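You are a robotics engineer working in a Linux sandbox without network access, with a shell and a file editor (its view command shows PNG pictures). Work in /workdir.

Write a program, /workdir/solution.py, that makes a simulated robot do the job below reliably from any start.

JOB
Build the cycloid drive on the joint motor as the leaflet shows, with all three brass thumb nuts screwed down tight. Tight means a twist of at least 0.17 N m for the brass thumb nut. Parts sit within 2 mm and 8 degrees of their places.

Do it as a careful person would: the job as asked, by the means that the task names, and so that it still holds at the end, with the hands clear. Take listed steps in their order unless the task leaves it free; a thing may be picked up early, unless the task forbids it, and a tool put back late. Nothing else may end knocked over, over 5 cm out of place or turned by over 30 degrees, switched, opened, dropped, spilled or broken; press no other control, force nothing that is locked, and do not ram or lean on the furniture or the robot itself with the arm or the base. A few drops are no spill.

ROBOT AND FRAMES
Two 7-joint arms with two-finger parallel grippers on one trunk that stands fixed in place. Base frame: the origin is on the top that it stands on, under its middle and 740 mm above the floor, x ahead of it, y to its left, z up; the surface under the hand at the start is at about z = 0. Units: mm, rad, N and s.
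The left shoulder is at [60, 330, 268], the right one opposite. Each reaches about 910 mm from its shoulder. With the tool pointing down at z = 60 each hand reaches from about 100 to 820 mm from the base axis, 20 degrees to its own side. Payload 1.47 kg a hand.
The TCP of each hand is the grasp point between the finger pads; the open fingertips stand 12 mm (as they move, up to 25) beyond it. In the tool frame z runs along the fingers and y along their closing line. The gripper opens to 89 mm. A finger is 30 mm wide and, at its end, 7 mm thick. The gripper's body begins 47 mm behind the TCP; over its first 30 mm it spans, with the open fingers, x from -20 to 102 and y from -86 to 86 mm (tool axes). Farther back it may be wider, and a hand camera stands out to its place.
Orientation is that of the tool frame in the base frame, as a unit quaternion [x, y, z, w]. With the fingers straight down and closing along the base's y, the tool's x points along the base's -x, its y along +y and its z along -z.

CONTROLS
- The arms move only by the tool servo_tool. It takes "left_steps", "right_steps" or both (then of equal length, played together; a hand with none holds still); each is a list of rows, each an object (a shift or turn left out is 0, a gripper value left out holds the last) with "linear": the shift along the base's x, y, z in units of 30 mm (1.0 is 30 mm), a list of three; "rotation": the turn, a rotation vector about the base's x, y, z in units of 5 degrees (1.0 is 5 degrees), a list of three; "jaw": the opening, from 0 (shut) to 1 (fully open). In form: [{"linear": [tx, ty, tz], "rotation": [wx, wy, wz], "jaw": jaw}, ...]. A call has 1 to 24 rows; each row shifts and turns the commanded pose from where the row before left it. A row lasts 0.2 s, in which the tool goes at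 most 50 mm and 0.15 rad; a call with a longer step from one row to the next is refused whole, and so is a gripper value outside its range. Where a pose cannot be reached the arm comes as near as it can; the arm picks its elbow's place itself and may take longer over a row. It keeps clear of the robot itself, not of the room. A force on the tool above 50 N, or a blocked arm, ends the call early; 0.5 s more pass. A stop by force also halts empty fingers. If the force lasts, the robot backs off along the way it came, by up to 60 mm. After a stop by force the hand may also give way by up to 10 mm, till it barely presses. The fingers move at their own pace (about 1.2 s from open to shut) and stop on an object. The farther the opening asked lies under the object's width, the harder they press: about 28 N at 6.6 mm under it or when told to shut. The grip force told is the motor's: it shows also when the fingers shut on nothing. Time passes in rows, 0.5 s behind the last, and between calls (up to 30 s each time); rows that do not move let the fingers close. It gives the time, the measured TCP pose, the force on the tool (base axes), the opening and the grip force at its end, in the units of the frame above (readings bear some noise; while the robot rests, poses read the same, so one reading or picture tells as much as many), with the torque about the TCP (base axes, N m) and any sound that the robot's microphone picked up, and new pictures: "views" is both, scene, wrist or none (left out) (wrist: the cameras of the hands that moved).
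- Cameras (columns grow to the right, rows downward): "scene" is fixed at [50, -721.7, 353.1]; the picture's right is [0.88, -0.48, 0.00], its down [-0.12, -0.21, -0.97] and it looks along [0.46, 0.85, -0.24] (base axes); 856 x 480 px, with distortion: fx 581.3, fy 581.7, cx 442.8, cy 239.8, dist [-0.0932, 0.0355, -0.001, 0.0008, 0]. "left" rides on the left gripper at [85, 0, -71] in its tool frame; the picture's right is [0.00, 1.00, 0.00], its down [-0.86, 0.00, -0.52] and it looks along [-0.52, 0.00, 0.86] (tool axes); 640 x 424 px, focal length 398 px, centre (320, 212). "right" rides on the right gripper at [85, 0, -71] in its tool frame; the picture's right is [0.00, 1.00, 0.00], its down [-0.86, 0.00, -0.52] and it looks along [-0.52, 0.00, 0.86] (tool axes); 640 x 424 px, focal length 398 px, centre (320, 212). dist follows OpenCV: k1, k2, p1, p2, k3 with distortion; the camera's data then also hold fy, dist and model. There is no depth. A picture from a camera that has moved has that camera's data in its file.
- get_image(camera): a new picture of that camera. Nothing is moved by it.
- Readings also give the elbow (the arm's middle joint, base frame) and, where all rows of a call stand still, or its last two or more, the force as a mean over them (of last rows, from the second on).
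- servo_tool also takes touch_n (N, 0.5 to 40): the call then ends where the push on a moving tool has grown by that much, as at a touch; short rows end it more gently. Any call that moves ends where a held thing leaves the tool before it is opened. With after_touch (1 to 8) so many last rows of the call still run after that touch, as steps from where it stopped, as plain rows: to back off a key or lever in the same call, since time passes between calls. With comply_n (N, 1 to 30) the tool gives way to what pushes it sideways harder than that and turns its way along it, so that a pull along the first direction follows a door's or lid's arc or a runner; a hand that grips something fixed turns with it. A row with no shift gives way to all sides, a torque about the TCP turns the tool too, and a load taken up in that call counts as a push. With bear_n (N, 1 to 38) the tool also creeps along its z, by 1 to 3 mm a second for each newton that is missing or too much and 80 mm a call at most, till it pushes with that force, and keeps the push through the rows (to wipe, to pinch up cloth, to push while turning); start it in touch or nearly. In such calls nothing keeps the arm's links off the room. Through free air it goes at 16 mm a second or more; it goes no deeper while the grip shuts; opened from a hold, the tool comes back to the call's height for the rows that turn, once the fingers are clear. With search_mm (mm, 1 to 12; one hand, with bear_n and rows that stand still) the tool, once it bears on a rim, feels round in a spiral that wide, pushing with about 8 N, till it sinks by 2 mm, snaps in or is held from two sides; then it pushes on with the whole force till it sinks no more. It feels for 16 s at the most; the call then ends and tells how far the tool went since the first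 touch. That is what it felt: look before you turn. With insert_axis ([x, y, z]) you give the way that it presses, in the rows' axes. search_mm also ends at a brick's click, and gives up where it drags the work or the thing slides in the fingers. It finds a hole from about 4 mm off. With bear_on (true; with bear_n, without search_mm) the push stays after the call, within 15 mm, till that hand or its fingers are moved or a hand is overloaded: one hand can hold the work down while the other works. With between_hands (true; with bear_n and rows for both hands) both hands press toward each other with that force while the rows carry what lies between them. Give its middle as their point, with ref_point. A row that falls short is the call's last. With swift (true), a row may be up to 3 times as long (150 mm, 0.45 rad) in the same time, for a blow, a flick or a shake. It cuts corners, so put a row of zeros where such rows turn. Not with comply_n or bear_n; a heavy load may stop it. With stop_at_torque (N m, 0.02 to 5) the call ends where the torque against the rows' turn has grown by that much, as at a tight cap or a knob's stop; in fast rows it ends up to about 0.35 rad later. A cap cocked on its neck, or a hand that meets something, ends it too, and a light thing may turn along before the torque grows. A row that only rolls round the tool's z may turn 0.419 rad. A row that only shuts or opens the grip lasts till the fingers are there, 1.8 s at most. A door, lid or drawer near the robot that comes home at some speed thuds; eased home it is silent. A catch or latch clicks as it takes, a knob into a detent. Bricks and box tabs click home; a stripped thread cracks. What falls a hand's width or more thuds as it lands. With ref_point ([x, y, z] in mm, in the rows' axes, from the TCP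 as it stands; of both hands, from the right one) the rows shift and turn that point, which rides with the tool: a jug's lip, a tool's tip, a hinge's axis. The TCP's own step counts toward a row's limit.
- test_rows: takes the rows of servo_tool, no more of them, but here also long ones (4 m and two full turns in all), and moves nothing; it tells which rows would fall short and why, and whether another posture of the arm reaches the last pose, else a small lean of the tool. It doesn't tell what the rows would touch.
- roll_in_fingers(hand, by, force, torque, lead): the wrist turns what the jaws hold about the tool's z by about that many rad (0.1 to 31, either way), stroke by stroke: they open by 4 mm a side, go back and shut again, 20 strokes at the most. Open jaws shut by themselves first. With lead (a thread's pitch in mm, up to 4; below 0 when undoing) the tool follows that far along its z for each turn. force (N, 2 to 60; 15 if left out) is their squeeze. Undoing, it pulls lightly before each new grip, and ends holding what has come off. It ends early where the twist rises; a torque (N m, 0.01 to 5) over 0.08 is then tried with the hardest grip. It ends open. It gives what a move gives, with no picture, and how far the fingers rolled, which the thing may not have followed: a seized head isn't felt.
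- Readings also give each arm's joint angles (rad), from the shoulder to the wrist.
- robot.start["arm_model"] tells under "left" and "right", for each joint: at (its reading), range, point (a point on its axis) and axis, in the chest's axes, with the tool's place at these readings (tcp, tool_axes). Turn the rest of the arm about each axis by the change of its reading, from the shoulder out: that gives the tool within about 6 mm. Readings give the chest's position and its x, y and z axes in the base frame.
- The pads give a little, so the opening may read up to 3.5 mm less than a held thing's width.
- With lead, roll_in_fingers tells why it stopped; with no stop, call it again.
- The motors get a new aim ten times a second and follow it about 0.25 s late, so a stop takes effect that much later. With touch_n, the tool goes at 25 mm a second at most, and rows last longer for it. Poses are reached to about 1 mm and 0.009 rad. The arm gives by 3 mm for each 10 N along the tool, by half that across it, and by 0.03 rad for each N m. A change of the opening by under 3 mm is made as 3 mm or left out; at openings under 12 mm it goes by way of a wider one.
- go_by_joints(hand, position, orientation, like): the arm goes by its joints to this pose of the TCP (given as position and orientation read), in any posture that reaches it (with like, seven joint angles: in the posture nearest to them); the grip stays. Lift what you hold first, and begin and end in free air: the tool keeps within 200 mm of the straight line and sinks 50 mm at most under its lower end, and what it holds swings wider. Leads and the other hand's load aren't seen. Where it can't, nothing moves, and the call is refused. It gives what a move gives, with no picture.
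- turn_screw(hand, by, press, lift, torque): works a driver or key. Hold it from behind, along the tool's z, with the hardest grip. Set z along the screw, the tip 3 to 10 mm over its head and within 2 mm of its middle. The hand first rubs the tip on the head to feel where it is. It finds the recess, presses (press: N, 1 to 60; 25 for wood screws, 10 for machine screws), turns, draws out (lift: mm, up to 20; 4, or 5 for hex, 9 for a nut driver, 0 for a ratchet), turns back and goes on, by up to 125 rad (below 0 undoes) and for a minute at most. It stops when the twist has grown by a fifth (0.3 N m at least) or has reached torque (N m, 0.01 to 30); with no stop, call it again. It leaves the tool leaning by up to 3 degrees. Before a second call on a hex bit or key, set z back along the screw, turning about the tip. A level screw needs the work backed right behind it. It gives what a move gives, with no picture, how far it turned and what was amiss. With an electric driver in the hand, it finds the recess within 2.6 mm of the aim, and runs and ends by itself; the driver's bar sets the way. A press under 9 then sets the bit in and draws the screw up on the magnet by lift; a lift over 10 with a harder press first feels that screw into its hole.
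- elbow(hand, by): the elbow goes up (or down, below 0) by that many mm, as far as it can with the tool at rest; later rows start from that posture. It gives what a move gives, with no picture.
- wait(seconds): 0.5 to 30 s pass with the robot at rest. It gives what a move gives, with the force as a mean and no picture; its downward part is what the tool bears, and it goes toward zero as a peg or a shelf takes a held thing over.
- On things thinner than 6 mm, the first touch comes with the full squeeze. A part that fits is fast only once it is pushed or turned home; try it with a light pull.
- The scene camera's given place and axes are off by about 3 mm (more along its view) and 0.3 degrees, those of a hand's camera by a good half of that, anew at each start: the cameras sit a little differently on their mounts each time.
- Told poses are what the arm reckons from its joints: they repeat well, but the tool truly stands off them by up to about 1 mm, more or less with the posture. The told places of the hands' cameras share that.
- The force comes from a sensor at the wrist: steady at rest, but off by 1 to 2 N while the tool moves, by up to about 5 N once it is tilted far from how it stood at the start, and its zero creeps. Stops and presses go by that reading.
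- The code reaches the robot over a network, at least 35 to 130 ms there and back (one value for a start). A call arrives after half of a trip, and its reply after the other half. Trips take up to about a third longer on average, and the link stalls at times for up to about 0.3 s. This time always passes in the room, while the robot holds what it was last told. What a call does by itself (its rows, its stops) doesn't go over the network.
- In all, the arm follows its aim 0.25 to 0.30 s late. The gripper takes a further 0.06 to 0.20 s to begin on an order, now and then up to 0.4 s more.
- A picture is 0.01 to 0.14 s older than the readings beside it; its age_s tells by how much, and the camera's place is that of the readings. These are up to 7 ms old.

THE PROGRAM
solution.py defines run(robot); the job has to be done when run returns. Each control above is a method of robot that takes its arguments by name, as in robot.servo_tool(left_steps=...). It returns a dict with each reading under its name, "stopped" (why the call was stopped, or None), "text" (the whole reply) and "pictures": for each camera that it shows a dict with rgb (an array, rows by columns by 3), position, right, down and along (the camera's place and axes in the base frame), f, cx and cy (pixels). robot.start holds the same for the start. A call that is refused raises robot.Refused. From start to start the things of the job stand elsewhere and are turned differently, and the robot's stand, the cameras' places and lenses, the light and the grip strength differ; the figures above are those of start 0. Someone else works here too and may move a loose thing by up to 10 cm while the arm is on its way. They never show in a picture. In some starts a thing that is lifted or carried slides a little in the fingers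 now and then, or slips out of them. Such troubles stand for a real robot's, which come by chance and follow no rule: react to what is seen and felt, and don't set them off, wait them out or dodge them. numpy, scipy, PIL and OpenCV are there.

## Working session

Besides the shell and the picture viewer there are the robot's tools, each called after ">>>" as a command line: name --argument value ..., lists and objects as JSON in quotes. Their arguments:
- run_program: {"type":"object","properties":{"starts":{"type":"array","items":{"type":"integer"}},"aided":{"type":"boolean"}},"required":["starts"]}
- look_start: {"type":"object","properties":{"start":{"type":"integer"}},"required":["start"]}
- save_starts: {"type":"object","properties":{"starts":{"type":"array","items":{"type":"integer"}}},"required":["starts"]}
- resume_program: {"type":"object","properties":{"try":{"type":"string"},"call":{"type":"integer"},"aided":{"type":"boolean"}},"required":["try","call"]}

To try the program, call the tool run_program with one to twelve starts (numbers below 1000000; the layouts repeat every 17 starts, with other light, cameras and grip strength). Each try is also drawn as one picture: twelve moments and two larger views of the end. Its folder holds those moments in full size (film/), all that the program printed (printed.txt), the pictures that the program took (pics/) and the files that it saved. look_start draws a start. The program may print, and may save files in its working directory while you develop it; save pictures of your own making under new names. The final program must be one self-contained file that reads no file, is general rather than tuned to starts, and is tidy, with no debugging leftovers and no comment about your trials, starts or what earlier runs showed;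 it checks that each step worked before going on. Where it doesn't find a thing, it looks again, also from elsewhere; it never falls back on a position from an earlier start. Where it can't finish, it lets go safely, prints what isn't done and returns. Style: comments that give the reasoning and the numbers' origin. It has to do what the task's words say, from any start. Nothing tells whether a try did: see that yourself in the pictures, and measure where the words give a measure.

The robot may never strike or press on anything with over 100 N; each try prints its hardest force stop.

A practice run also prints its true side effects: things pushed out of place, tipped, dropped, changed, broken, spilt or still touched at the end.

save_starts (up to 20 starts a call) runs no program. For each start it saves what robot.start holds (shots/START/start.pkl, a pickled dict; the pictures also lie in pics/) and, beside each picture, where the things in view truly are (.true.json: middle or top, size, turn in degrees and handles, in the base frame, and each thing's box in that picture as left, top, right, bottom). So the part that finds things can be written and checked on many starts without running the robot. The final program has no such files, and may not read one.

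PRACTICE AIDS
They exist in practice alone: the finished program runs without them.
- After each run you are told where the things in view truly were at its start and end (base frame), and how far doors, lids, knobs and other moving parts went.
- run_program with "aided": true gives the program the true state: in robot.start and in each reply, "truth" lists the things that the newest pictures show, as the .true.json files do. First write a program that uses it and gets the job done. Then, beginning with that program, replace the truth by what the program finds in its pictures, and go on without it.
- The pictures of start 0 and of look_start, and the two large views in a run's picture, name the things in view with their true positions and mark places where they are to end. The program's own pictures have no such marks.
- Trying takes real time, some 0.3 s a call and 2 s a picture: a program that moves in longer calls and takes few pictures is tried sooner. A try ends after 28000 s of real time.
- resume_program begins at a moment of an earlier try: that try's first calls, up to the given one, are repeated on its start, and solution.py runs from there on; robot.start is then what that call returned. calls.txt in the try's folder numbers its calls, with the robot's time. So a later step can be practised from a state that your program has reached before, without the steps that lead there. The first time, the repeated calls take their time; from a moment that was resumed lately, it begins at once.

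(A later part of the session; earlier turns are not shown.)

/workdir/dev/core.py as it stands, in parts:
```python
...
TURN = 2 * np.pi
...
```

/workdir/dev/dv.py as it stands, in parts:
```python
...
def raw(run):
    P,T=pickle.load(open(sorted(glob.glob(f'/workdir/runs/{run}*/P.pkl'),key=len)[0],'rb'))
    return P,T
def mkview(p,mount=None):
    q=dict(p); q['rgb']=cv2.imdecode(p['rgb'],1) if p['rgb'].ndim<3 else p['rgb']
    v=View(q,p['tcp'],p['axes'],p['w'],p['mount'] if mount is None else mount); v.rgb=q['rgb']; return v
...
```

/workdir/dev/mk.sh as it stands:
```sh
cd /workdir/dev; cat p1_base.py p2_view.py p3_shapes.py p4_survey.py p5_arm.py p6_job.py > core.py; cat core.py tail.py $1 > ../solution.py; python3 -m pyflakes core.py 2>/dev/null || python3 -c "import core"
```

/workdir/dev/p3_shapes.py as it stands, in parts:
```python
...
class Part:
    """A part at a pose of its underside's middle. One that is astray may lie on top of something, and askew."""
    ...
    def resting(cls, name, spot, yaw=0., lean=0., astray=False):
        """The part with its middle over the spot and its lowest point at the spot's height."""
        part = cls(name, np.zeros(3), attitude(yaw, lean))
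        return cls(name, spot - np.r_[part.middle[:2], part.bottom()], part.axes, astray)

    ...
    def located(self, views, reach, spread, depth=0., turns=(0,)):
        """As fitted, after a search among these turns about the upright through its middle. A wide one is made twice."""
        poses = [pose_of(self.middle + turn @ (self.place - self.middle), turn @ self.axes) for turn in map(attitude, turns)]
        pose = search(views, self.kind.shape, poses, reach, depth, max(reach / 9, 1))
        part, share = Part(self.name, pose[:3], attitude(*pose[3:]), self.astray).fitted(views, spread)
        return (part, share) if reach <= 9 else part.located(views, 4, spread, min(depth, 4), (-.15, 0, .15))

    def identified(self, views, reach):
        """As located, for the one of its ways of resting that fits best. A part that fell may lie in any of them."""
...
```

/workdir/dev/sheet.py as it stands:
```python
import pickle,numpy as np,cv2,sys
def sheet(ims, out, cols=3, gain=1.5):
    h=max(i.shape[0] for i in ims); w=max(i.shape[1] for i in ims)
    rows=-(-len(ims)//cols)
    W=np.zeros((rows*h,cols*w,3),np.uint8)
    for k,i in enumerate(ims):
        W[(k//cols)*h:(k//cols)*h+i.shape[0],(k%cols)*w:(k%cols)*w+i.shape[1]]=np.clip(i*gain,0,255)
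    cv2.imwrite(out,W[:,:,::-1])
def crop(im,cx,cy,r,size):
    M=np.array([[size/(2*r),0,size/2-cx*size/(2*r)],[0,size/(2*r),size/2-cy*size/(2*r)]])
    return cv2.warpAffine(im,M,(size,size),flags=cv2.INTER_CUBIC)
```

```bash
cd /workdir/dev; sed -n 1,330p p6_job.py
```

```text
# ---------------------------------------------------------------- the workplace

# Poses for the survey, all above the leaflet's top. Two rows: one looks back at the arms' feet, one ahead.
SURVEY = {'left': [(540, 330, 340, 0, .35), (540, 80, 340, 0, .35), (340, 80, 330, -.3, 0), (340, 340, 330, 0, 0)],
          'right': [(540, -260, 340, 0, .35), (540, -40, 340, 0, .35), (340, -80, 330, .3, 0), (340, -300, 330, 0, 0)]}
MARGIN = 8  # kept from everything on the way
FOREARM = 135  # kept between elbow and wall: the forearm's axis passes 78 mm off the elbow, and it is 45 mm in radius
LIFT = 16  # parts are carried this low over the table: just above the small ones, and not far to fall


def raised(pose, by):
    return pose + [0, 0, by, 0, 0]


def backed(pose, by):
    """The hand drawn back along its fingers."""
    return pose + np.r_[by * attitude(*pose[3:])[:, 2], 0, 0]


class Workplace:
    """What stands where, and how the hands get about without touching it."""

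    def __init__(self, robot):
        self.robot = robot
        self.arms = [Arm(robot, side) for side in SHOULDER]
        self.busy = None  # the arm that is not parked
        self.motor = self.leaflet = self.fixed = None
        self.cam = np.zeros(2)  # points where the cam stands off the motor's axis: the sum of both hands' findings
        self.loose, self.built = [], []
        self.mistaken = []  # the last parts that weren't where they seemed to be; those spots are passed over
        self.wanted = dict.fromkeys(KINDS, 1) | {'roller': len(PINS), 'nut': len(POSTS)}
        self.shifts = cycle([(0, 0), (-25, 70), (-25, -50)])  # each survey looks from other places than the last

    def solids(self, besides=None):
        return np.concatenate([self.fixed] + [part.solids() for part in self.loose + self.built if part is not besides])

    @staticmethod
    def near(points, solids):
        """The solids that come within 30 mm of the points' box."""
        low, high = points.min(0) - 30, points.max(0) + 30
        aside = np.linalg.norm(solids[:, :2] - solids[:, :2].clip(low[:2], high[:2]), axis=1)
        return solids[(aside < solids[:, 2]) & (solids[:, 4] > low[2])]

    def clearance(self, points, poses, solids):
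        """The least gap that these points of the hand frame keep, over all poses; the hand's body also from the table."""
        gaps = []
        for pose in poses:
            at = placed(points, pose)
            gaps += [gap(at, self.near(at, solids)), at[points[:, 2] > 40, 2].min()]
        return min(gaps)

    def headroom(self, points, pose, solids):
        """The least z of the hand at which these points of it pass over the table and what stands on it."""
        at = placed(points, raised(pose, -pose[2]))
        x, y, radius, _, top = self.near(at, solids[solids[:, 4] < 300]).T  # what is taller has to be gone round
        over = np.hypot(at[:, :1] - x, at[:, 1:2] - y) < radius + MARGIN
        return (np.max(over * (top + MARGIN), axis=1, initial=LIFT) - at[:, 2]).max()

    @staticmethod
    def bulk(arm, opening=None):
        """Points on the hand and on what it holds."""
        return np.concatenate([hand_points(max(arm.opening, opening or 0))] + ([arm.held.points()] if arm.held else []))

    def travel(self, arm, goal, opening=None, then=()):
        """Goes to the goal by a clear way, provided that the arm can then take the further poses. Tells whether it did.

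        An empty hand flies level; one with a part keeps low, and climbs, 25 mm a step, only over what is in the way.
        The detour leads out to 360 mm from the shoulder, where the hand passes the robot's trunk and columns.
        """
        points, solids, step = self.bulk(arm, opening), self.solids(), 20 if arm.held else 35
        for detour in (False, True):
            start = arm.pose()
            middle = (start + goal) / 2
            middle[:2] = arm.shoulder + 360 * unit(arm.outward(middle))
            way = np.array([start] + arm.through([middle] * detour + [goal], step))
            heights = np.array([self.headroom(points, pose, solids) for pose in way])
            if arm.held:
                apart = np.maximum(abs(np.arange(len(way))[:, None] - np.arange(len(way))) - 1, 0)
                way[:, 2] = np.maximum((heights - 25 * apart).max(1), min(start[2], goal[2]))
            else:
                way[:, 2] = max(*heights, start[2], goal[2])
            way = arm.through([*way, goal], 1.3 * step)
            if self.clearance(points, way, solids) >= min(MARGIN, self.clearance(points, [start, goal], solids)) - 2 \
                    and self.follow(arm, way, opening, then):
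                return True
        return False

    def follow(self, arm, way, opening, then):
        """Goes along the way, stretch by stretch, for as long as the rest is safe and in reach. Tells whether it arrived."""
        while way:
            count = arm.safe_stretch([*way, *then], self.motor[1] + WALL - FOREARM)
            if not count or not arm.reaches(way, then) or arm.go(way[:count], opening):
                return False
            way = way[count:]
        return True

    def engage(self, arm):
        """Only one arm works at a time; the other waits high up on its own side."""
        if self.busy not in (None, arm):
            self.park(self.busy)
        if arm.swung_out():
            self.park(arm)
        self.busy = arm

    @staticmethod
    def unwind(arm):
        """Straight up, and then by the joints into the usual posture."""
        arm.shift([0, 0, max(PARKED[arm.side][2] - arm.place[2], 0)])
        arm.take_posture()

    def park(self, arm):
        """An elbow that has crept over toward the wall would swing into it on a level way, so it goes back by the joints."""
        goal, level = PARKED[arm.side], self.motor is not None and arm.swing() < arm.usual_swing + 80
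        arrived = np.allclose(arm.place, goal[:3], atol=2) or level and self.travel(arm, goal)
        if not arrived or arm.swung_out():
            self.unwind(arm)
        self.busy = None

    def overview(self, arm, shift):
        """Pictures of this arm's half of the table, with the fingers shut so that they hide little."""
        self.engage(arm)
        self.park(arm)
        views = []
        for pose in SURVEY[arm.side]:
            arm.go([pose + np.r_[shift, 0, 0, 0]], opening=0)
            views.append(arm.look())
        arm.go([PARKED[arm.side]])
        return views

    def round_motor(self, arm):
        """Close pictures of the motor from four sides, spread over the range of joint 7."""
        self.engage(arm)
        yaws = arm.outward(self.motor) + np.array([-1.9, -.65, .65, 1.9])
        return [arm.look() for yaw in yaws if self.travel(arm, np.r_[self.motor[:2] + 25 * unit(yaw), 195, yaw, 0], 0)]

    def calibrate(self, arm, earlier):
        """Fits the motor and the camera's mount, also for the earlier views. Tells whether it is the motor that it saw.

        Each arm keeps its own figure of the motor, so that its own errors cancel.
        """
        views = self.round_motor(arm)
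        if len(views) < 2:
            return False
        # The square plate looks the same each quarter turn; only the three posts tell the quarters apart.
        quarters = [[self.motor + [0, 0, 0, k * TURN / 4 + turn] for turn in np.linspace(-.15, .15, 7)] for k in range(4)]
        guesses = [search(views[:1], motor_shape, poses, 10, step=2) for poses in quarters]
        motor, mount, share = max((calibrate(views, pose) for pose in guesses), key=lambda result: result[2])
        if share < .4:
            return False
        for view in views + earlier:
            view.remount(mount)
        self.cam += unit(find_cam(views, motor))
        self.motor, arm.motor, arm.mount = motor, motor, mount
        self.fixed = fixed_solids(motor, bearing(self.cam), self.leaflet)
        return True

    def find_fixed(self, views, by_arm):
        """Finds the motor and the leaflet, and calibrates both hands. If that fails, the motor stays unknown."""
        place, quality = find_motor(views)
        if quality > .3:
            self.motor = np.r_[place, 0, 0]
            self.leaflet = find_leaflet(views, self.motor)
            self.fixed = fixed_solids(self.motor, 0, self.leaflet)
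            if not all(self.calibrate(arm, by_arm[arm]) for arm in self.arms):
                self.motor = None

    def survey(self):
        """Finds all loose parts anew. If any is missing, it adds views from other places and from round the motor."""
        by_arm = {arm: [] for arm in self.arms}
        for shift in islice(self.shifts, 2):
            for arm in self.arms:
                by_arm[arm] += self.overview(arm, shift)
            views = list(chain(*by_arm.values()))
            if self.motor is None:
                self.find_fixed(views, by_arm)
            if self.motor is not None:
                self.sort_out(views)
                if not self.missing():
                    return
        if self.motor is None:
            raise Trouble('the motor was not found')
        views += self.round_motor(self.arms[int(self.motor[1] < 0)])
        for name in self.missing():
            self.hunt(name, views)

    def missing(self):
        return [name for name, count in self.wanted.items() for _ in range(count - sum(part.name == name for part in self.loose))]

    def zone(self, name):
        """The cells of TABLE where this part may yet be: between wall and rig, and off the parts already found."""
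        zone = (TABLE[..., 0] > 40) & (TABLE[..., 1] > self.motor[1] + RIG) & (TABLE[..., 1] < self.motor[1] + WALL - 10)
        for *centre, radius, _, _ in [solid for part in self.loose for solid in part.solids()]:
            zone &= np.linalg.norm(TABLE - centre, axis=2) > radius + 3
        for part in self.mistaken:
            zone &= (np.linalg.norm(TABLE - part.middle[:2], axis=2) > 8) | (part.name != name)
        return zone

    def sort_out(self, views):
        """Lists the parts on the open table, the plainest first. Each is masked out, so that one next to it shows alone."""
        masks = [mask_without(view, motor_bodies(self.motor) + [leaflet_points(self.leaflet)]) for view in views]
        self.loose = []
        for name in LIKENESS:
            for _ in range(self.wanted[name]):
                quality, *spot = likeliest(name, views, masks, self.zone(name), 0)
                if quality < (.6 if name in BARE_STEEL else .45):
                    break
                part = Part.resting(name, spot)
                if name == 'cover':  # its arms are in the way of other things
                    part, _ = part.located(views, 3, (3, 3, 0, 0, .1), turns=np.arange(0, TURN / 3, .1))
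                self.loose.append(part)
                mask_out(part, views, masks)

    def hunt(self, name, views):
        """Looks for a part that may have fallen on its side, or onto the motor's plate, its deck or what is built on it.

        The likeliest places, two on the motor and three beside it, are tested by fitting the part's edges there.
        """
        masks, zone, found = [mask_without(view, [leaflet_points(self.leaflet)]) for view in views], self.zone(name), []

        def test(quality, *spot):
            middle = np.add([spot], [0, 0, 7])
            showing = [view for view, mask in zip(views, masks) if sample(mask, view.project(middle))[0]]
            if quality > .15 and showing:
                nearest = sorted(showing, key=lambda view: np.linalg.norm(view.eye - middle))[:3]
                part, share = Part.resting(name, spot, astray=True).identified(nearest, 9)
                found.append((share + quality / 2, part))

        for part in self.loose + [part for part in self.built if {part.name, name} <= {'roller', 'nut'}]:
            mask_out(part, views, masks)
        deck = zone & (np.linalg.norm(TABLE - self.motor[:2], axis=2) < 75)
        for place in sorted(likeliest(name, views, masks, deck, z) for z in range(46, 95, 8))[-2:]:
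            test(*place)
        for view, mask in zip(views, masks):
            view.block(drum(*self.motor[:2], 72, 38, 46), mask)
        for _ in range(3):
            place = likeliest(name, views, masks, zone, 3)
            zone &= np.linalg.norm(TABLE - place[1:3], axis=2) > 25
            test(*place)
        if found:
            self.loose.append(max(found, key=lambda result: result[0])[1])


# ---------------------------------------------------------------- picking up and putting down

# Leans of the hand. Beyond the first the camera would meet the table, beyond the last the gripper's body.
LEANS = (-.7, -.6, -.45, -.3, 0, .5, .75, 1., 1.15)
# The leans, offsets and skews to choose a grip from. An offset is how far the part lies off the middle of the 30 mm
# wide pads, and how far the hand is raised.
SQUARELY = (0,), [(0, 0), (0, 5)], (0,)
AMONG_PINS = (0,), [*product(np.linspace(-13.5, 13.5, 13), (0, 3))], (0, -.25, .25, -.5, .5)
LEANING = LEANS, [*product((0, -5, 5, -10, 10), (0, 3)), (0, 6)], (0,)
# How far back along its fingers the hand looks at a part: over all that stands about, and with the tips just over it.
FAR, CLOSE = 160, 45
# pose: of the hand when it grips; width: of the part between the pads; span: the same over its corners, if it lies
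# askew; opening: of the fingers on their way there; rest: the lean at which the part can be put down from this grip.
Grasp = namedtuple('Grasp', 'cost arm pose width span opening rest')


def sides(part, skews):
    """(yaw of the hand, width, span) for the sides from which the pads can take the part."""
    if not part.lying:
        return [(yaw, part.width, part.width) for yaw in np.arange(24) * TURN / 24]
    sizes = np.array([part.width, part.length])  # across its axis, and by its ends
    return [(part.pose[3] + k * TURN / 4 + skew, sizes[k % 2], np.roll(sizes, k) @ abs(unit(skew)))
            for k, skew in product((0, 2) if part.name == 'hub' else range(4), skews)]


def coverage(part, pose, width):
    """How far, up to 4 mm, the pads reach beyond the part's middle or, if it is upright, beyond 3 mm under its top."""
    spots = [part.handle] + [part.place + (part.length - 3) * part.axes[:, 2]] * int(part.tilt < .5)
    return max(min(z + tip_reach(width), 15 - abs(x), 4) for x, _, z in (spots - pose[:3]) @ attitude(*pose[3:]))


def lowerings(held, width):
    """(cost, lean of the hand, the part's lean at rest) for the ways to put a held part down, the best first.

    Leaning the hand stands a fallen part up: let go within 0.5 rad of upright, it drops onto its foot. The flat disc
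    does so from up to 1.4 rad, where its weight comes over its rim.
    """
    ways, righting = [], 1.33 if held.name == 'disc' else .52
    for lean in LEANS:
        part = held.moved(np.zeros(3), attitude(0, lean))
        fall = max(part.bottom() + tip_depth(width, lean) + 1.5, 0)  # where the fingertips meet the table first
        ways += [(20 * rank + 8 * abs(part.tilt - rest) + fall + abs(lean), lean, rest)
                 for rank, rest in enumerate(held.kind.rests) if abs(part.tilt - rest) < (.25 if rest else righting)]
    return sorted(ways)


class Picker(Workplace):
    def __init__(self, robot):
        super().__init__(robot)
        self.tried = []  # poses gripped at before; a second try at a part is made in another way

    def grasps(self, part, leans, offsets, skews):
        """Ways to grip the part, the best first.

        The costs only rank them. A point is 1 mm less room or hold, or 1 rad more turn of the wrist.
        """
        solids, floor, found = self.solids(part), part.bottom() + part.kind.ledge * (part.tilt < .5), []
        for (yaw, width, span), lean, (aside, rise) in product(sides(part, skews), leans, offsets):
            # The tips reach 4 mm beyond the part's middle, but stay twice the arm's error above what it lies on.
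            axes, opening = attitude(yaw, lean), round(span) + (5 if part.astray else 10)
            place = part.handle - axes @ [aside, 0, 4 - tip_reach(width)]
            place[2] = max(place[2], floor + 2.2 + tip_depth(width, lean)) + rise
            points, pose = hand_points(opening), np.r_[place, yaw, lean]
            ways, hold = lowerings(part.gripped(place, axes), width), coverage(part, pose, width)
            if not ways or hold < 1:
                continue
            room = min(self.clearance(points, [backed(pose, by) for by in (0, CLOSE, 100, FAR)], solids),
                       5 * gap((placed(points, pose) - part.place) @ part.axes, part.kind.solids))
            if room < 1.2 or part.astray and self.clearance(hand_points(round(span)), [pose], solids) < 0:
                continue  # the closing pads must not take a pin along
            hidden = gap(np.linspace(part.middle, placed(CAMERA_PLACE, backed(pose, CLOSE)), 30)[2:], solids) < 0
            repeats = sum(np.allclose(place, at, atol=15) and np.allclose(axes, its, atol=.4) for at, its in self.tried)
            cost = ways[0][0] - min(room, 10) - hold + 4 * abs(lean) + .4 * abs(aside) + rise + 2 * (span - width) \
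                + 10 * hidden + 8 * repeats
            for arm in self.arms:
                turn = wrap(yaw - arm.outward(place))
                if abs(turn) < 2.65 and arm.spans(pose):  # joint 7 ends at about 3 rad
                    strain = abs(turn) + abs(arm.wrist_range(pose) - 380) / 60 + arm.across(place) / 40
                    found.append(Grasp(cost + strain + 2 * (arm is not self.busy), arm,
                                       np.r_[place, arm.outward(place) + turn, lean], width, span, opening, ways[0][2]))
        return sorted(found, key=lambda grasp: grasp.cost)

    def approach(self, part):
        """Brings a hand to where it looks at the part; upright and squarely if possible. Gives the grasp, or None."""
        for choices in [AMONG_PINS, LEANING] if part.astray else [SQUARELY, LEANING] if part.tilt < .1 else [LEANING]:
            grasps = self.grasps(part, *choices)
```

```bash
cd /workdir/dev; sed -n 331,620p p6_job.py; cat tail.py; cat brief.sh flow.sh seg.sh
```

```text
            for arm, rest in dict.fromkeys((grasp.arm, grasp.rest) for grasp in grasps):
                self.engage(arm)
                for grasp in [grasp for grasp in grasps if (grasp.arm, grasp.rest) == (arm, rest)][:30]:
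                    if abs(arm.opening - grasp.opening) > 3:
                        arm.jaws(grasp.opening)  # how near the arm goes to the robot's body depends on it
                    if self.travel(arm, backed(grasp.pose, FAR), then=[backed(grasp.pose, by) for by in (80, -3, 80, FAR)]):
                        return grasp
        return None

    def examine(self, grasp, part):
        """Looks at the part from afar and from close by.

        Gives it as it is found, and the grasp's pose shifted onto it; None for that if the grasp no longer suits it.
        """
        arm, views, found = grasp.arm, part.views[-2:], part
        for reach in (9, 4):
            views.append(arm.look())
            found, _ = found.identified(views, reach)
            if found.fitted(views[-1:], np.zeros(5))[1] < .3:  # the newest picture counts: someone may have moved it
                self.mistaken = self.mistaken[-2:] + [part]
                arm.go([backed(grasp.pose, FAR)])
                raise Missed
            pose, found.views = grasp.pose + np.r_[found.handle - part.handle, 0, 0], views
            if self.clearance(hand_points(grasp.opening), [backed(pose, CLOSE)], self.solids(part)) < 1:
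                return found, None
            arm.go([backed(pose, CLOSE)])
        same = abs(found.tilt - part.tilt) < .3 and abs(found.axes[:, 2] @ part.axes[:, 2]) > .985
        clear = self.clearance(hand_points(grasp.opening), [pose], self.solids(part)) > .8
        return found, pose if same and clear and arm.spans(pose) and arm.reaches([], [pose]) else None

    def pick(self, name):
        """Tries to pick up a part of this name, the one nearest the motor first. Gives the arm that holds it, or None."""
        parts = sorted((part for part in self.loose if part.name == name), key=lambda part: np.hypot(*(part.place[:2] - self.motor[:2])))
        for part in parts:
            grasp = self.approach(part)
            if grasp:
                break
        else:
            self.mistaken = self.mistaken[-2:] + parts[:1]
            raise Missed
        arm = grasp.arm
        self.tried.append((grasp.pose[:3], attitude(*grasp.pose[3:])))
        found, pose = self.examine(grasp, part)
        self.loose[self.loose.index(part)] = found
        if pose is not None:
            found.views = []
            near = backed(pose, CLOSE)
            arm.home_in(near)
            if not arm.shift(np.r_[(pose - near)[:2], pose[2] - arm.place[2]], step=5, touch_n=6):
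                arm.jaws(0)
                # The pads give by up to 3.5 mm. A part that lies askew is turned straight or held by its corners.
                if grasp.width - 4 < arm.opening < grasp.span + 2 and self.lift(grasp, found):
                    return arm
                arm.jaws(grasp.opening)
        arm.go([backed(arm.pose(), 100)])
        return None

    def lift(self, grasp, part):
        """Tells whether the part came free."""
        arm = grasp.arm
        arm.held, arm.span = part.gripped(arm.place, arm.axes), min(arm.opening, grasp.width)
        # Further out from among the motor's pins or from beside the robot; the hub's pins show from 40 mm up.
        far = part.astray or abs(arm.pose()[4]) > .1 or part.name == 'hub'
        if 'force' in (arm.shift(arm.axes[:, 2] * (45 if far else LIFT), step=5, touch_n=10) or ''):
            return False
        self.loose.remove(part)
        return True

    def free_places(self, arm, lean, rest):
        """(pose of the hand, the part as it then rests) for putting the held part down, the best first.

        Near and roomy places are preferred. A part that can't yet be stood up is laid so that the next grip can turn
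        it further, and not where the last grips have failed to.
        """
        held, start, places = arm.held, arm.pose(), []
        solids, size = self.solids(), np.linalg.norm(held.points() - held.middle, axis=1).max()
        for radius, angle in product(range(310, 540, 30), np.arange(-1.3, 1.3, .1)):
            spot = np.r_[arm.shoulder + radius * unit(angle), 0]
            in_view = 180 < spot[0] < 540 and RIG + 60 < spot[1] - self.motor[1] < WALL - 100  # of the survey
            room = gap(spot[None], solids - [0, 0, -size, 10, -10])
            if not in_view or room < 12:
                continue
            stale = rest and any(np.allclose(spot[:2], place[:2], atol=50) for place, _ in self.tried[-3:])
            for turn in np.arange(-2, 2.1, .5):
                part = held.moved(np.zeros(3), attitude(angle + turn, lean))
                down = np.r_[(spot - part.middle)[:2], max(-part.bottom(), tip_depth(arm.span, lean) + 1.5), angle + turn, lean]
                if 250 < arm.wrist_range(down) < 600:
                    cost = np.hypot(*(down - start)[:2]) + 60 * abs(down[3] - start[3]) + 40 * abs(turn) \
                        + 15 * max(30 - room, 0) + 300 * stale  # in mm of way
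                    places.append((cost, down, Part.resting(held.name, spot, part.pose[3] if rest else part.heading, rest)))
        places = sorted(places, key=lambda place: place[0])[::2]  # neighbours mostly fail alike
        hand = hand_points(arm.span + 12)
        clear = ((down, laid) for _, down, laid in places if self.clearance(hand, [down, backed(down, 80)], solids) > 6)
        places = list(islice(clear, 120 if rest else 25))
        return chain(islice((place for place in places if rest and self.handy(place[1], rest)), 15), places[:25])

    def handy(self, part, rest):
        """Whether an arm could turn this lying part further, without reaching over to where the other one waits."""
        grasps = self.grasps(part, LEANS, [(0, 0), (-10, 0), (10, 0)], (0,))
        return any(grasp.rest < rest and grasp.arm.across(grasp.pose) < 100 for grasp in grasps)

    def set_aside(self, arm):
        """Puts the held part down at a free place, upright if it can. If the arm finds no way, it unwinds first."""
        for unwound in (False, True):
            if unwound:
                self.unwind(arm)
            for _, lean, rest in lowerings(arm.held, arm.span):
                for down, laid in self.free_places(arm, lean, rest):
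                    if self.travel(arm, raised(down, LIFT), then=[raised(down, -4), backed(down, 80), raised(down, 200)]):
                        arm.shift([0, 0, -LIFT - 2], step=2, touch_n=3)
                        arm.jaws(arm.span + 12)
                        arm.go([backed(down, 80)], step=20)
                        self.loose.append(laid)
                        return
        raise Trouble(f'there is no free place to put the {arm.held.name} down')


# ---------------------------------------------------------------- the job

TIGHT = .17  # N m, as the job asks
NUT_HOME = 77  # the top of the cover's arms
NUDGES = [(0, 0, 0), (1, 0, 0), (-1, 0, 0), (0, 1, 0), (0, -1, 0), (0, 0, .01), (0, 0, -.01)]  # x, y, yaw


class Job(Picker):
    def __init__(self, robot):
        super().__init__(robot)
        self.slack = 0  # nuts that are on but didn't take the torque

    @staticmethod
    def measure(arm, reach, depth, spread, swing=0.):
        """Finds how the part sits in the fingers. Of the two, a shift along x or z, one has to be taken as known."""
        turns = np.linspace(-swing, swing, 2 * int(swing / .05) + 1)
        part, share = arm.held.located([arm.look().in_hand()], reach, spread, depth, turns)
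        if share > .3:
            arm.held = part

    @staticmethod
    def hand_for(held, seat, yaw):
        """The upright hand's pose that brings the held part to its seat."""
        return np.r_[seat.place - attitude(yaw) @ held.place, yaw, 0]

    def carry(self, arm, seat):
        """Brings the held part over its seat, with the fingers turned to where they have room. Tells whether it did."""
        held, kind, solids, start, outward = arm.held, seat.kind, self.solids(), arm.pose(), arm.outward(seat.place)
        yaws = outward + wrap(seat.heading - held.heading - outward + np.arange(0, TURN - .01, kind.period or TURN / 48))
        hand = hand_points(kind.width + 5)
        hand = hand[hand[:, 2] > 1 - tip_reach(kind.width)]  # the tips themselves come close to what the part rests on

        def cost(yaw):
            room = self.clearance(hand, [self.hand_for(held, seat, yaw)], solids)
            return abs(yaw - outward) + .3 * abs(yaw - start[3]) - 3 * min(room, 3.5)

        for yaw in sorted(yaws[abs(yaws - outward) < 2.4], key=cost)[:12]:
            down = self.hand_for(held, seat, yaw)
            over = max(self.headroom(self.bulk(arm), down, solids) - down[2], kind.entry + MARGIN - kind.seat)
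            if self.travel(arm, raised(down, over), then=[down]):
                return True
        return False

    def insert(self, arm, seat):
        """Lowers the part onto its seat by touch. Tells whether it got there.

        A part that lands on top of its pin feels its way on. The cover would be levered round in the fingers by that,
        as its holes are far out, so it is lifted and tried one step of the arm further to each side.
        """
        kind, hover, wide = seat.kind, arm.pose(), seat.name == 'cover'
        for *aside, turn in NUDGES if wide else NUDGES[:1] * 2:
            self.measure(arm, 1, 6, (.4, .4, 3, 0, .004))  # on the way it may have slid down in the fingers
            yaw = hover[3] + (wrap(seat.heading - arm.held.heading - hover[3], kind.period) if kind.period else 0)
            down = self.hand_for(arm.held, seat, yaw + turn) + [*aside, 0, 0, 0]
            entry = raised(down, kind.entry + 5 - kind.seat)
            if not arm.go([raised(down, max(hover[2], entry[2]) - down[2]), entry], step=5, touch_n=6):
                arm.home_in(entry)
                arm.shift([0, 0, down[2] - 3 - arm.place[2]], step=1.5 if wide else 3, touch_n=4)
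            if arm.place[2] > down[2] + 2.5 and not wide:
                arm.read(self.robot.servo_tool(**{arm.side + '_steps': [{}] * 4}, bear_n=12, search_mm=3), anew=True)
            off = arm.place - down[:3]
            if -6 < off[2] <= 2.5 and np.hypot(*off[:2]) < 4:  # deeper or farther off, it sank beside its pin
                return True
            arm.shift([0, 0, hover[2] - arm.place[2]], step=10)
        return False

    def roll(self, arm, by, torque):
        """Turns the nut with the hardest grip, along its M6 x 1 thread. Tells whether it took the torque.

        The hand sinks with the lead even while the pads slip, and fingertips that rubbed on the cover would feign a twist.
        """
        lowest = NUT_HOME + tip_reach(KINDS['nut'].width) + 1.5
        if arm.place[2] < lowest + 2.5:
            arm.shift([0, 0, lowest + 3.5 - arm.place[2]])
        reply = self.robot.roll_in_fingers(hand=arm.side, by=by, force=60, torque=torque, lead=1)
        stopped = arm.read(reply, anew=True) or ''
        slipped = re.search(r'about ([\d.]+) N m', stopped)
        return arm.place[2] > lowest and ('rose to the torque' in stopped or bool(slipped) and float(slipped[1]) >= torque)

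    def screw_down(self, arm):
        """Runs the nut down its 6 turns till it takes a little over the torque asked. Tells whether it did."""
        arm.held = None
        tight = any(self.roll(arm, 25, TIGHT + .01) for _ in range(7))
        self.roll(arm, 6, .25)  # a margin: as much more as the pads can give, which for a weak grip is about 0.2 N m
        return tight

    def sits(self, arm, seat):
        """The part as it is seen on its seat, or None. In doubt, the hand looks again from another side."""
        for turn in (0, -.7 * np.sign(arm.yaw - arm.outward(seat.place))):
            arm.go([np.r_[arm.aim[0][:2], 170 if seat.name == 'hub' else 150, arm.pose()[3] + turn, 0]], step=20)
            part, share = seat.located([arm.look()], 1, (.5, .5, 2, 0, .05))
            if share > .35 and abs(part.place[2] - seat.place[2]) < 3:
                return Part(seat.name, seat.place, part.axes)
        return None

    def put_on(self, arm, at, yaw):
        """Brings the held part to its place on the motor and leaves it there. Gives it as it is seen to sit, or None."""
        name, kind = arm.held.name, arm.held.kind
        self.measure(arm, 3, 0, (1, .5, .3, 0, .05), kind.period / 2)
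        seat = Part(name, placed(np.r_[at, kind.seat], arm.motor), attitude(arm.motor[3] + yaw))
        if not (self.carry(arm, seat) and self.insert(arm, seat)):
            return None
        if name == 'nut':
            tight = self.screw_down(arm)
            seat = Part(name, np.r_[seat.place[:2], NUT_HOME], seat.axes)
        else:
            arm.jaws(kind.width + 5)
        part = self.sits(arm, seat)
        if not part:
            raise Missed
        self.slack += name == 'nut' and not tight
        return part

    def build(self, name, at, yaw=0.):
        """Puts one part on the motor; at and yaw are its place in the motor's frame."""
        for _ in range(14):
            try:
                arm = self.pick(name)
                if not arm:
                    continue
                # Only a part that was taken squarely from the table sits in the fingers as it has to on the motor.
                square = arm.held.pose[4] < .1 and abs(arm.pose()[4]) < .1 and abs(arm.held.middle[0]) < 3 and not arm.held.astray
                part = square and self.put_on(arm, at, yaw)
                if part:
                    self.built.append(part)
                    self.wanted[name] -= 1
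                    return part
                self.set_aside(arm)
            except Missed:
                self.survey()
        raise Trouble(f'the {name} could not be put in its place')

    def assemble(self):
        for arm in self.arms[::-1]:  # the right one first: it starts in the middle, in the left one's way
            self.park(arm)
        self.survey()
        for pin in PINS:
            self.build('roller', pin)
        # Along the cam the disc has a hollow against the rollers; it turns back by a seventh of the cam's turn.
        cam = bearing(self.cam)
        self.build('small bearing', ECCENTRIC * unit(cam))
        disc = self.build('disc', ECCENTRIC * unit(cam), (np.pi - cam) / 7)
        self.build('hub', (0, 0), disc.heading - self.motor[3])  # its pins go into the holes, one in each lobe
        self.build('large bearing', (0, 0))
        self.build('cover', (0, 0))
        for post in POSTS:
            self.build('nut', post)
        if self.slack:
            raise Trouble(f'{self.slack} of the nuts did not take {TIGHT} N m')

    def clear_hands(self):
        """Puts down what a hand still holds, where it is if there is no better place, and parks it."""
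        arm = self.busy
        if arm:
            with suppress(Trouble, Missed):
                if arm.held:
                    self.set_aside(arm)
            with suppress(Missed):
                if arm.held:
                    arm.shift([0, 0, -arm.place[2]], step=5, touch_n=3)
                    arm.jaws(arm.span + 6)
            self.park(arm)


def run(robot):
    job = Job(robot)
    try:
        job.assemble()
        print('The drive is built and its three nuts are tight.')
    except (Trouble, robot.Refused) as trouble:
        print(f'Not finished: {trouble}. Still to be put on:', {name: count for name, count in job.wanted.items() if count})
    with suppress(Trouble, robot.Refused):
        job.clear_hands()


# ======== development logging
import pickle, time, sys
np.set_printoptions(suppress=True, precision=2, linewidth=200)
LOG=open('log.txt','w'); PICS={}; TRUTH={}; STATE={'t':0,'n':0}
def log(*a): print(f"[{STATE['n']} {STATE['t']:.0f}]",*a,file=LOG,flush=True)
def _wrap(owner,name,show):
    f=owner[name] if isinstance(owner,dict) else getattr(owner,name)
    def g(*a,**k):
        try: r=f(*a,**k)
        except (Missed,Trouble) as e:
            if not getattr(e,'told',0): log(name,'RAISED',repr(e)); e.told=1
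            raise
        m=show(r,*a,**k)
        if m is not None: log(name,m)
        return r
    if isinstance(owner,dict): owner[name]=g
    else: setattr(owner,name,g)
class Spy:
    def __init__(s,r): s.r=r; s.start=r.start; s.Refused=r.Refused
    def __getattr__(s,n):
        def f(**k):
            try: o=getattr(s.r,n)(**k)
            except s.Refused as e: log('REFUSED',n,e); raise
            STATE['t']=o.get('t',STATE['t']); STATE['n']+=1
            for t in o.get('truth',[]) or []: TRUTH[t['name'],tuple(t['centre']),t['yaw'],t.get('tilt')]=dict(t,n=STATE['n'])
            side=k.get('hand') or ('left' if 'left_steps' in k else 'right')
            if 'left_elbow' in o and o['left_elbow'][1]>STATE.get('elbow',(-999,))[0]: STATE['elbow']=(o['left_elbow'][1],STATE['n'],o['left_position'])
            if side+'_finger_force' in o: STATE['grip',side]=max(STATE.get(('grip',side),0),o[side+'_finger_force'])
            if n=='get_image': STATE['pic']=o['pictures'][k['camera']]; STATE['truth']=o.get('truth')
            elif n=='test_rows':
                if 'every' not in o['text']: log('  test',side,o['text'][:110])
            elif o.get('stopped') or 'search_mm' in k or n not in('servo_tool','wait') or 'sound' in o['text']:
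                log('  ',n,side,{a:b for a,b in k.items() if 'steps' not in a and a not in('hand','position','orientation','like')},o[side+'_position'],o[side+'_force'],o[side+'_gripper_width'],(o['stopped'] or '')[:90],[l for l in o['text'].split('\n') if any(w in l for w in ('sound','rolled','went'))])
            return o
        return f
def _look(v,arm):
    p=dict(STATE['pic']); p.update(tcp=arm.place,axes=arm.axes,w=arm.opening,side=arm.side,mount=arm.mount,truth=STATE['truth']); PICS[STATE['n']]=p; v.n=STATE['n']
_wrap(Arm,'look',_look)
def _d(p): return f'{p.name}{"*"*p.astray} {p.middle} tilt {p.tilt:.2f} yaw {p.pose[3] if p.tilt>.5 else p.heading:.2f}'
def _located(r,part,views,*a,**k):
    v=views[-1]; hand=bool(np.linalg.norm(v.eye[:2]-[85,0])<8)
    PICS[v.n].setdefault('fits',[]).append((part.name,part.pose,r[0].pose,r[1],hand))
    if sys._getframe(2).f_code.co_name=='identified': return None
    return f'{"hand " if hand else ""}{_d(r[0])} d {r[0].middle-part.middle} share {r[1]:.2f}'
_wrap(Part,'located',_located)
_wrap(Part,'identified',lambda r,p,*a:f'{_d(r[0])} share {r[1]:.2f}')
_wrap(Arm,'home_in',lambda r,a,g:f'{a.place-g[:3]}' if abs((a.place-g[:3])[:2]).max()>.6 else None)
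_wrap(Arm,'play',lambda r,a,*b,**k:f'{r} {a.place}' if r and 'short' in r else None)
_wrap(Workplace,'calibrate',lambda r,j,a,v:f'{a.side} motor {a.motor[:2]} {a.motor[3]:.4f} mount {a.mount} cam {np.degrees(bearing(j.cam)):.1f} leaflet {j.leaflet}')
_wrap(Workplace,'sort_out',lambda r,j,v:f'{len(j.loose)}/{sum(j.wanted.values())} '+' '.join(f'{p.name[:2]}({p.pose[0]:.0f},{p.pose[1]:.0f})' for p in j.loose))
_wrap(globals(),'likeliest',lambda r,n,*a:f'{n} {np.array(r)}' if r[0]<.7 and (r[0]>.12 or r[3]<4) else None)
_wrap(Workplace,'hunt',lambda r,j,n,v:_d(j.loose[-1]) if j.loose else 'nothing')
_wrap(Workplace,'travel',lambda r,j,a,g,*b,**k:None if r else f'no {a.side} {g}')
_wrap(Picker,'approach',lambda r,j,p:_d(p)+(f' {r.arm.side} {r.pose} cost {r.cost:.1f} elbow {r.arm.elbow} swing {r.arm.swing():.0f}' if r else ' NONE'))
_wrap(Picker,'examine',lambda r,*a:'REPLAN' if r[1] is None else None)
_wrap(Picker,'pick',lambda r,j,n:f'{_d(r.held)} w {r.opening} at {r.place}' if r else 'None')
_wrap(Picker,'set_aside',lambda r,j,a:f'{_d(j.loose[-1])} hand {a.pose()}')
_wrap(Job,'carry',lambda r,j,a,s:None if r else 'False')
_wrap(Job,'insert',lambda r,j,a,s:f'{s.name} {r} yaw {a.yaw:.2f} off {a.place+a.axes@a.held.place-s.place} w {a.opening}')
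_wrap(Job,'put_on',lambda r,*a:None)
_behaves=Arm.safe_stretch; _go=Arm.go
def behaves(a,poses,most):
    STATE['most']=most; c=_behaves(a,poses,most)
    if 0<c<len(poses): log('stretch',c,len(poses),a.elbow)
    return c
def go(a,stops,opening=None,step=40.,**o):
    f=list(a.forecast(a.through(stops,step)+list(stops[-1:]))) if a.side=='left' and 'most' in STATE else None
    r=_go(a,stops,opening,step,**o)
    if f and not r and (a.elbow[1]>STATE['most']-15): log('ELBOW',a.elbow,'forecast',f[-1][1].round(),'most',round(STATE['most']),a.pose(),a.joints)
    return r
Arm.safe_stretch=behaves; Arm.go=go
_run=run
def run(robot):
    t0=time.process_time()
    try: _run(Spy(robot))
    finally:
        for p in PICS.values(): p['rgb']=cv2.imencode('.png',p['rgb'])[1]
        pickle.dump((PICS,list(TRUTH.values())),open('P.pkl','wb')); log('cpu',round(time.process_time()-t0),'grip',STATE.get(('grip','left')),STATE.get(('grip','right')),'elbow y',STATE.get('elbow'))
for d in "$@"; do echo "== $d"; grep -v "   test" /workdir/runs/$d/log.txt | awk '
/calibrate/ {if (ENVIRON["CAL"]) print substr($0,1,150); next}
/sort_out/ {print $1,$2,$3,$4; next}
/left the tool|DROPPED|ELBOW|False|RAISED|REFUSED|REPLAN|NONE|set_aside|hunt|pick None|cpu|fell short|sound|blocked|above 50/ {print substr($0,1,190); next}
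/roll_in/ {s=$0; sub(/\{.*\}/,"",s); if (ENVIRON["ROLL"]) print substr(s,1,200); next}
/ identified | located hand/ {if ($NF<0.5) print substr($0,1,150); next}
/search_mm/ {n++}
/go_by_joints/ {g++}
END {print "searches",n+0,"joints",g+0}'; done
for d in "$@"; do echo "== $d"; grep -v "   test\|located\|likeliest\|calibrate\|go_by_joints\|home_in" /workdir/runs/$d/log.txt | sed 's/  */ /g' | awk -v from="${FROM:-.}" '
$0 ~ from {on=1} !on {next}
/travel no/ {t++; next} t {print "  travel no x" t; t=0}
/sort_out/ {print $1,$2,$3,$4; next}
/identified/ && !ENVIRON["ID"] {next}
/touch_n/ && !/left the tool/ {next}
{print substr($0,1,135)}'; done
awk -v a=$2 -v b=$3 '{n=substr($1,2)+0} n>=a && n<=b' /workdir/runs/$1/log.txt | sed 's/  */ /g' | cut -c1-${4:-170}
```

```bash
cd /workdir/dev; sh mk.sh; cat > t_flip.py <<'E'
from dv import *
def test(run,ns,xy,astray=False):
    P,T=raw(run)
    for pair in ns:
        views=[]; part=Part.resting('disc',np.r_[xy,0],astray=astray)
        out=[]
        for n,reach in zip(pair,(9,4)):
            views.append(mkview(P[n]))
            sh=[]
            for lean in (0,np.pi):
                g=Part.resting('disc',np.r_[part.middle[:2],0],0,lean)
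                r=g.located(views,reach,(3,3,.4,0,.1),0,np.arange(0,TURN/7+.01,.05)); sh.append(round(r[1],2))
            part,s=part.identified(views,reach)
            out.append((sh,round(part.tilt,2),part.middle.round(1)))
        print(run,pair,out)
test('044_start88',[(230,233),(269,272),(308,311)],(240,-125))
test('044_start91',[(226,229),(265,268),(309,312)],(392,-101))
import os
for d in sorted(glob.glob('/workdir/runs/041_start*'))+sorted(glob.glob('/workdir/runs/044_start*'))[:6]:
    run=os.path.basename(d)
    P,T=raw(run)
    ns=[n for n,p in P.items() if any(f[0]=='disc' and not f[4] for f in p.get('fits',[]))][:2]
    f=[f for f in P[ns[0]]['fits'] if f[0]=='disc'][0]
    test(run,[ns],f[1][:2])
E
python3 t_flip.py
```

```text
044_start88 (230, 233) [([np.float64(0.77), np.float64(0.94)], np.float64(3.14), array([ 242.4, -122.7,    3.9])), ([np.float64(0.47), np.float64(0.9)], np.float64(3.14), array([ 242.4, -122.3,    3.9]))]
044_start88 (269, 272) [([np.float64(0.74), np.float64(0.93)], np.float64(3.14), array([ 241.9, -122.8,    3.9])), ([np.float64(0.49), np.float64(0.9)], np.float64(3.14), array([ 242.2, -122.5,    3.7]))]
044_start88 (308, 311) [([np.float64(0.76), np.float64(0.93)], np.float64(3.14), array([ 242.2, -122.6,    3.9])), ([np.float64(0.5), np.float64(0.89)], np.float64(3.14), array([ 242.6, -122.3,    3.8]))]
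044_start91 (226, 229) [([np.float64(0.76), np.float64(0.95)], np.float64(3.14), array([392.8, -98.3,   4. ])), ([np.float64(0.47), np.float64(0.86)], np.float64(3.14), array([392.6, -97.8,   3.9]))]
044_start91 (265, 268) [([np.float64(0.7), np.float64(0.92)], np.float64(3.14), array([392.4, -97.8,   3.9])), ([np.float64(0.45), np.float64(0.88)], np.float64(3.14), array([392.5, -97.6,   3.9]))]
044_start91 (309, 312) [([np.float64(0.68), np.float64(0.97)], np.float64(3.14), array([392.6, -98.1,   4. ])), ([np.float64(0.44), np.float64(0.94)], np.float64(3.14), array([392.5, -98. ,   3.9]))]
041_start71 [363, 366] [([np.float64(0.9), np.float64(0.48)], np.float64(0.0), array([216.1, -92.9,  14. ])), ([np.float64(0.87), np.float64(0.47)], np.float64(0.0), array([216. , -93.1,  13.9]))]
041_start72 [434, 437] [([np.float64(0.88), np.float64(0.45)], np.float64(0.0), array([244.6, 147.7,  13.9])), ([np.float64(0.86), np.float64(0.47)], np.float64(0.0), array([244.9, 147.8,  13.8]))]
041_start73 [416, 419] [([np.float64(0.85), np.float64(0.51)], np.float64(0.0), array([ 203.1, -176.6,   13.9])), ([np.float64(0.88), np.float64(0.53)], np.float64(0.0), array([ 203.1, -176.4,   14.1]))]
041_start74 [415, 418] [([np.float64(0.89), np.float64(0.48)], np.float64(0.0), array([ 236.9, -178.7,   13.9])), ([np.float64(0.83), np.float64(0.47)], np.float64(0.0), array([ 237.3, -178.4,   13.6]))]
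041_start75 [365, 368] [([np.float64(0.89), np.float64(0.45)], np.float64(0.0), array([498.8, -83. ,  13.9])), ([np.float64(0.78), np.float64(0.43)], np.float64(0.0), array([499.2, -82.5,  13.5]))]
041_start76 [333, 336] [([np.float64(0.91), np.float64(0.45)], np.float64(0.0), array([493. , -40.2,  14. ])), ([np.float64(0.84), np.float64(0.44)], np.float64(0.0), array([492.8, -39.9,  13.7]))]
041_start77 [499, 502] [([np.float64(0.91), np.float64(0.5)], np.float64(0.0), array([158.3,  36.6,  13.9])), ([np.float64(0.89), np.float64(0.48)], np.float64(0.0), array([158.2,  36.9,  13.8]))]
041_start78 [517, 520] [([np.float64(0.84), np.float64(0.28)], np.float64(0.0), array([  87.1, -200.3,   13.9])), ([np.float64(0.85), np.float64(0.36)], np.float64(0.0), array([  87. , -200.3,   13.7]))]
041_start79 [396, 399] [([np.float64(0.89), np.float64(0.46)], np.float64(0.0), array([ 295. , -183.9,   13.9])), ([np.float64(0.84), np.float64(0.43)], np.float64(0.0), array([ 295.7, -183.7,   13.7]))]
041_start81 [534, 537] [([np.float64(0.89), np.float64(0.45)], np.float64(0.0), array([486.8, -61.7,  13.9])), ([np.float64(0.86), np.float64(0.45)], np.float64(0.0), array([487. , -61.3,  13.9]))]
041_start82 [574, 577] [([np.float64(0.88), np.float64(0.48)], np.float64(0.0), array([  82.5, -141.3,   13.9])), ([np.float64(0.84), np.float64(0.48)], np.float64(0.0), array([  82.6, -141.2,   13.9]))]
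041_start84 [403, 406] [([np.float64(0.89), np.float64(0.49)], np.float64(0.0), array([ 330.3, -268.1,   13.9])), ([np.float64(0.88), np.float64(0.48)], np.float64(0.0), array([ 330.5, -268.2,   14. ]))]
044_start85 [191, 194] [([np.float64(0.85), np.float64(0.46)], np.float64(0.0), array([ 332.3, -167.2,   13.9])), ([np.float64(0.85), np.float64(0.47)], np.float64(0.0), array([ 332.7, -166.6,   13.8]))]
044_start86 [262, 265] [([np.float64(0.91), np.float64(0.46)], np.float64(0.0), array([ 346.9, -125.2,   13.9])), ([np.float64(0.87), np.float64(0.5)], np.float64(0.0), array([ 347.2, -125. ,   13.9]))]
044_start87 [267, 270] [([np.float64(0.9), np.float64(0.42)], np.float64(0.0), array([480. , 132. ,  13.9])), ([np.float64(0.84), np.float64(0.47)], np.float64(0.0), array([480.2, 131.4,  13.5]))]
044_start88 [181, 184] [([np.float64(0.9), np.float64(0.54)], np.float64(0.0), array([216.4, -91.3,  14. ])), ([np.float64(0.83), np.float64(0.44)], np.float64(0.0), array([215.9, -91.8,  13.9]))]
044_start89 [354, 357] [([np.float64(0.83), np.float64(0.5)], np.float64(0.0), array([245.7, 147.1,  13.9])), ([np.float64(0.87), np.float64(0.49)], np.float64(0.0), array([245.9, 146.8,  13.9]))]
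044_start90 [190, 193] [([np.float64(0.91), np.float64(0.5)], np.float64(0.0), array([ 202.7, -177. ,   14. ])), ([np.float64(0.91), np.float64(0.46)], np.float64(0.0), array([ 202.6, -177.2,   13.9]))]
```

```bash
cd /workdir/dev; cp core.py old/core_045.py; head -40 t_feas.py; cat exp_stress3.py
```

```text
from dv import *
import re
S=pickle.load(open('/workdir/shots/0/start.pkl','rb'))
class R: start=S
N={'co':'cover','di':'disc','nu':'nut','ro':'roller','la':'large bearing','hu':'hub','sm':'small bearing'}
done=set()
for run in sorted(glob.glob('/workdir/runs/0[34]*/log.txt'))[::-1]:
    lay=int(re.search(r'start(\d+)',run)[1])%17
    L=open(run).read()
    m=re.findall(r'calibrate (\w+) motor \[(.*?)\] (\S+) mount \[(.*?)\] cam (\S+) leaflet \[(.*?)\]',L); s=re.search(r'sort_out 16/16 (.*)',L)
    if len(m)<2 or not s or lay in done: continue
    done.add(lay)
    j=Job(R); j.motor=np.r_[np.array(m[1][1].split(),float),0,float(m[1][2])]; j.fixed=fixed_solids(j.motor,np.radians(float(m[1][4])),np.array(m[1][5].split(),float))
    cy=float(re.search(r'located cover .*? yaw (\S+)',L)[1])
    j.loose=[Part.resting(N[a],np.r_[float(x),float(y),0],cy*(a=='co')) for a,x,y in re.findall(r'(\w\w)\((-?\d+),(-?\d+)\)',s[1])]
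    for p in j.loose:
        r=min(np.hypot(*(p.place[:2]-sh)) for sh in SHOULDER.values())
        if r>215: continue
        g=j.grasps(p,*SQUARELY); h=j.grasps(p,*LEANING)
        own=[x for x in h if x.pose[1]*x.arm.shoulder[1]>0]
        print(lay,round(j.motor[1]),p.name,p.place[:2].round(),round(r),'square',len(g),'lean own',len(own),sorted({x.pose[4] for x in own}),'other',len(h)-len(own),flush=True)
print(sorted(done))
# practice only: lets parts go on the way, to exercise the recovery
import os
RNG=np.random.default_rng(int.from_bytes(os.urandom(4),'little')^(int(time.time()*1000)%2**32))
MODE='late'; log('BUILT False mode',MODE)
_carry=Job.carry; _play=Arm.play; ARMED={'on':False,'due':False,'surveys':0}
def carry(self,arm,seat):
    ARMED['on']=ARMED['due']; ARMED['due']=False; ARMED['job']=self
    try: return _carry(self,arm,seat)
    finally: ARMED['on']=False
def play(self,frames,opening=None,**o):
    if not(ARMED['on'] and self.held): return _play(self,frames,opening,**o)
    ARMED['on']=False; held=self.held; name=held.name; pts=Job.bulk(self); self.held=None; job=ARMED['job']
    d=np.cumsum(np.linalg.norm(np.diff([self.place]+[f[0] for f in frames],axis=0),axis=1)); k=min(int(np.searchsorted(d,RNG.uniform(.05,.7 if name=='hub' else 1)*min(400,d[-1]))),len(frames)-1)
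    if k>1: _play(self,frames[:k-1])
    lean=0
    if name=='hub' and RNG.random()<.7:
        p=self.pose(); goal=p+[0,0,25,0,.85 if name=='hub' else RNG.uniform(.8,1.15)]
        if job.clearance(pts,[goal,(p+goal)/2],job.solids())>5 and self.safe_stretch(self.through([goal],20),STATE['most']): self.go([goal]); lean=1
    _play(self,[self.aim] if lean else frames[max(k-1,0):k+1],opening=self.span+14); log('DROPPED',name,self.place,lean); self.aim=self.place,self.axes
    if lean: self.go([p+[0,0,60,0,0]])
    raise Missed
Job.carry=carry; Arm.play=play
_survey=Job.survey
def survey(self):
    ARMED['surveys']+=1
    if ARMED['surveys']>3: raise Trouble('GAVE UP')
    _survey(self)
Job.survey=survey
_build=Job.build; SKIP=set()
def build(self,name,at,yaw=0.):
    if name=='nut' or STATE['t']>1500: raise Trouble('end of test')
    if MODE=='late' and name=='roller' or name in SKIP: return
    ARMED.update(due=True,surveys=0)
    try: r=_build(self,name,at,yaw); log('BUILT False',name); return r
    except Trouble as e:
        log('FAILED False',name,e); self.wanted[name]-=1; self.clear_hands(); self.loose=[p for p in self.loose if p.name!=name or name in('nut','roller')]
        if name=='hub': SKIP.add('large bearing')
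        elif name=='disc': raise
Job.build=build
```

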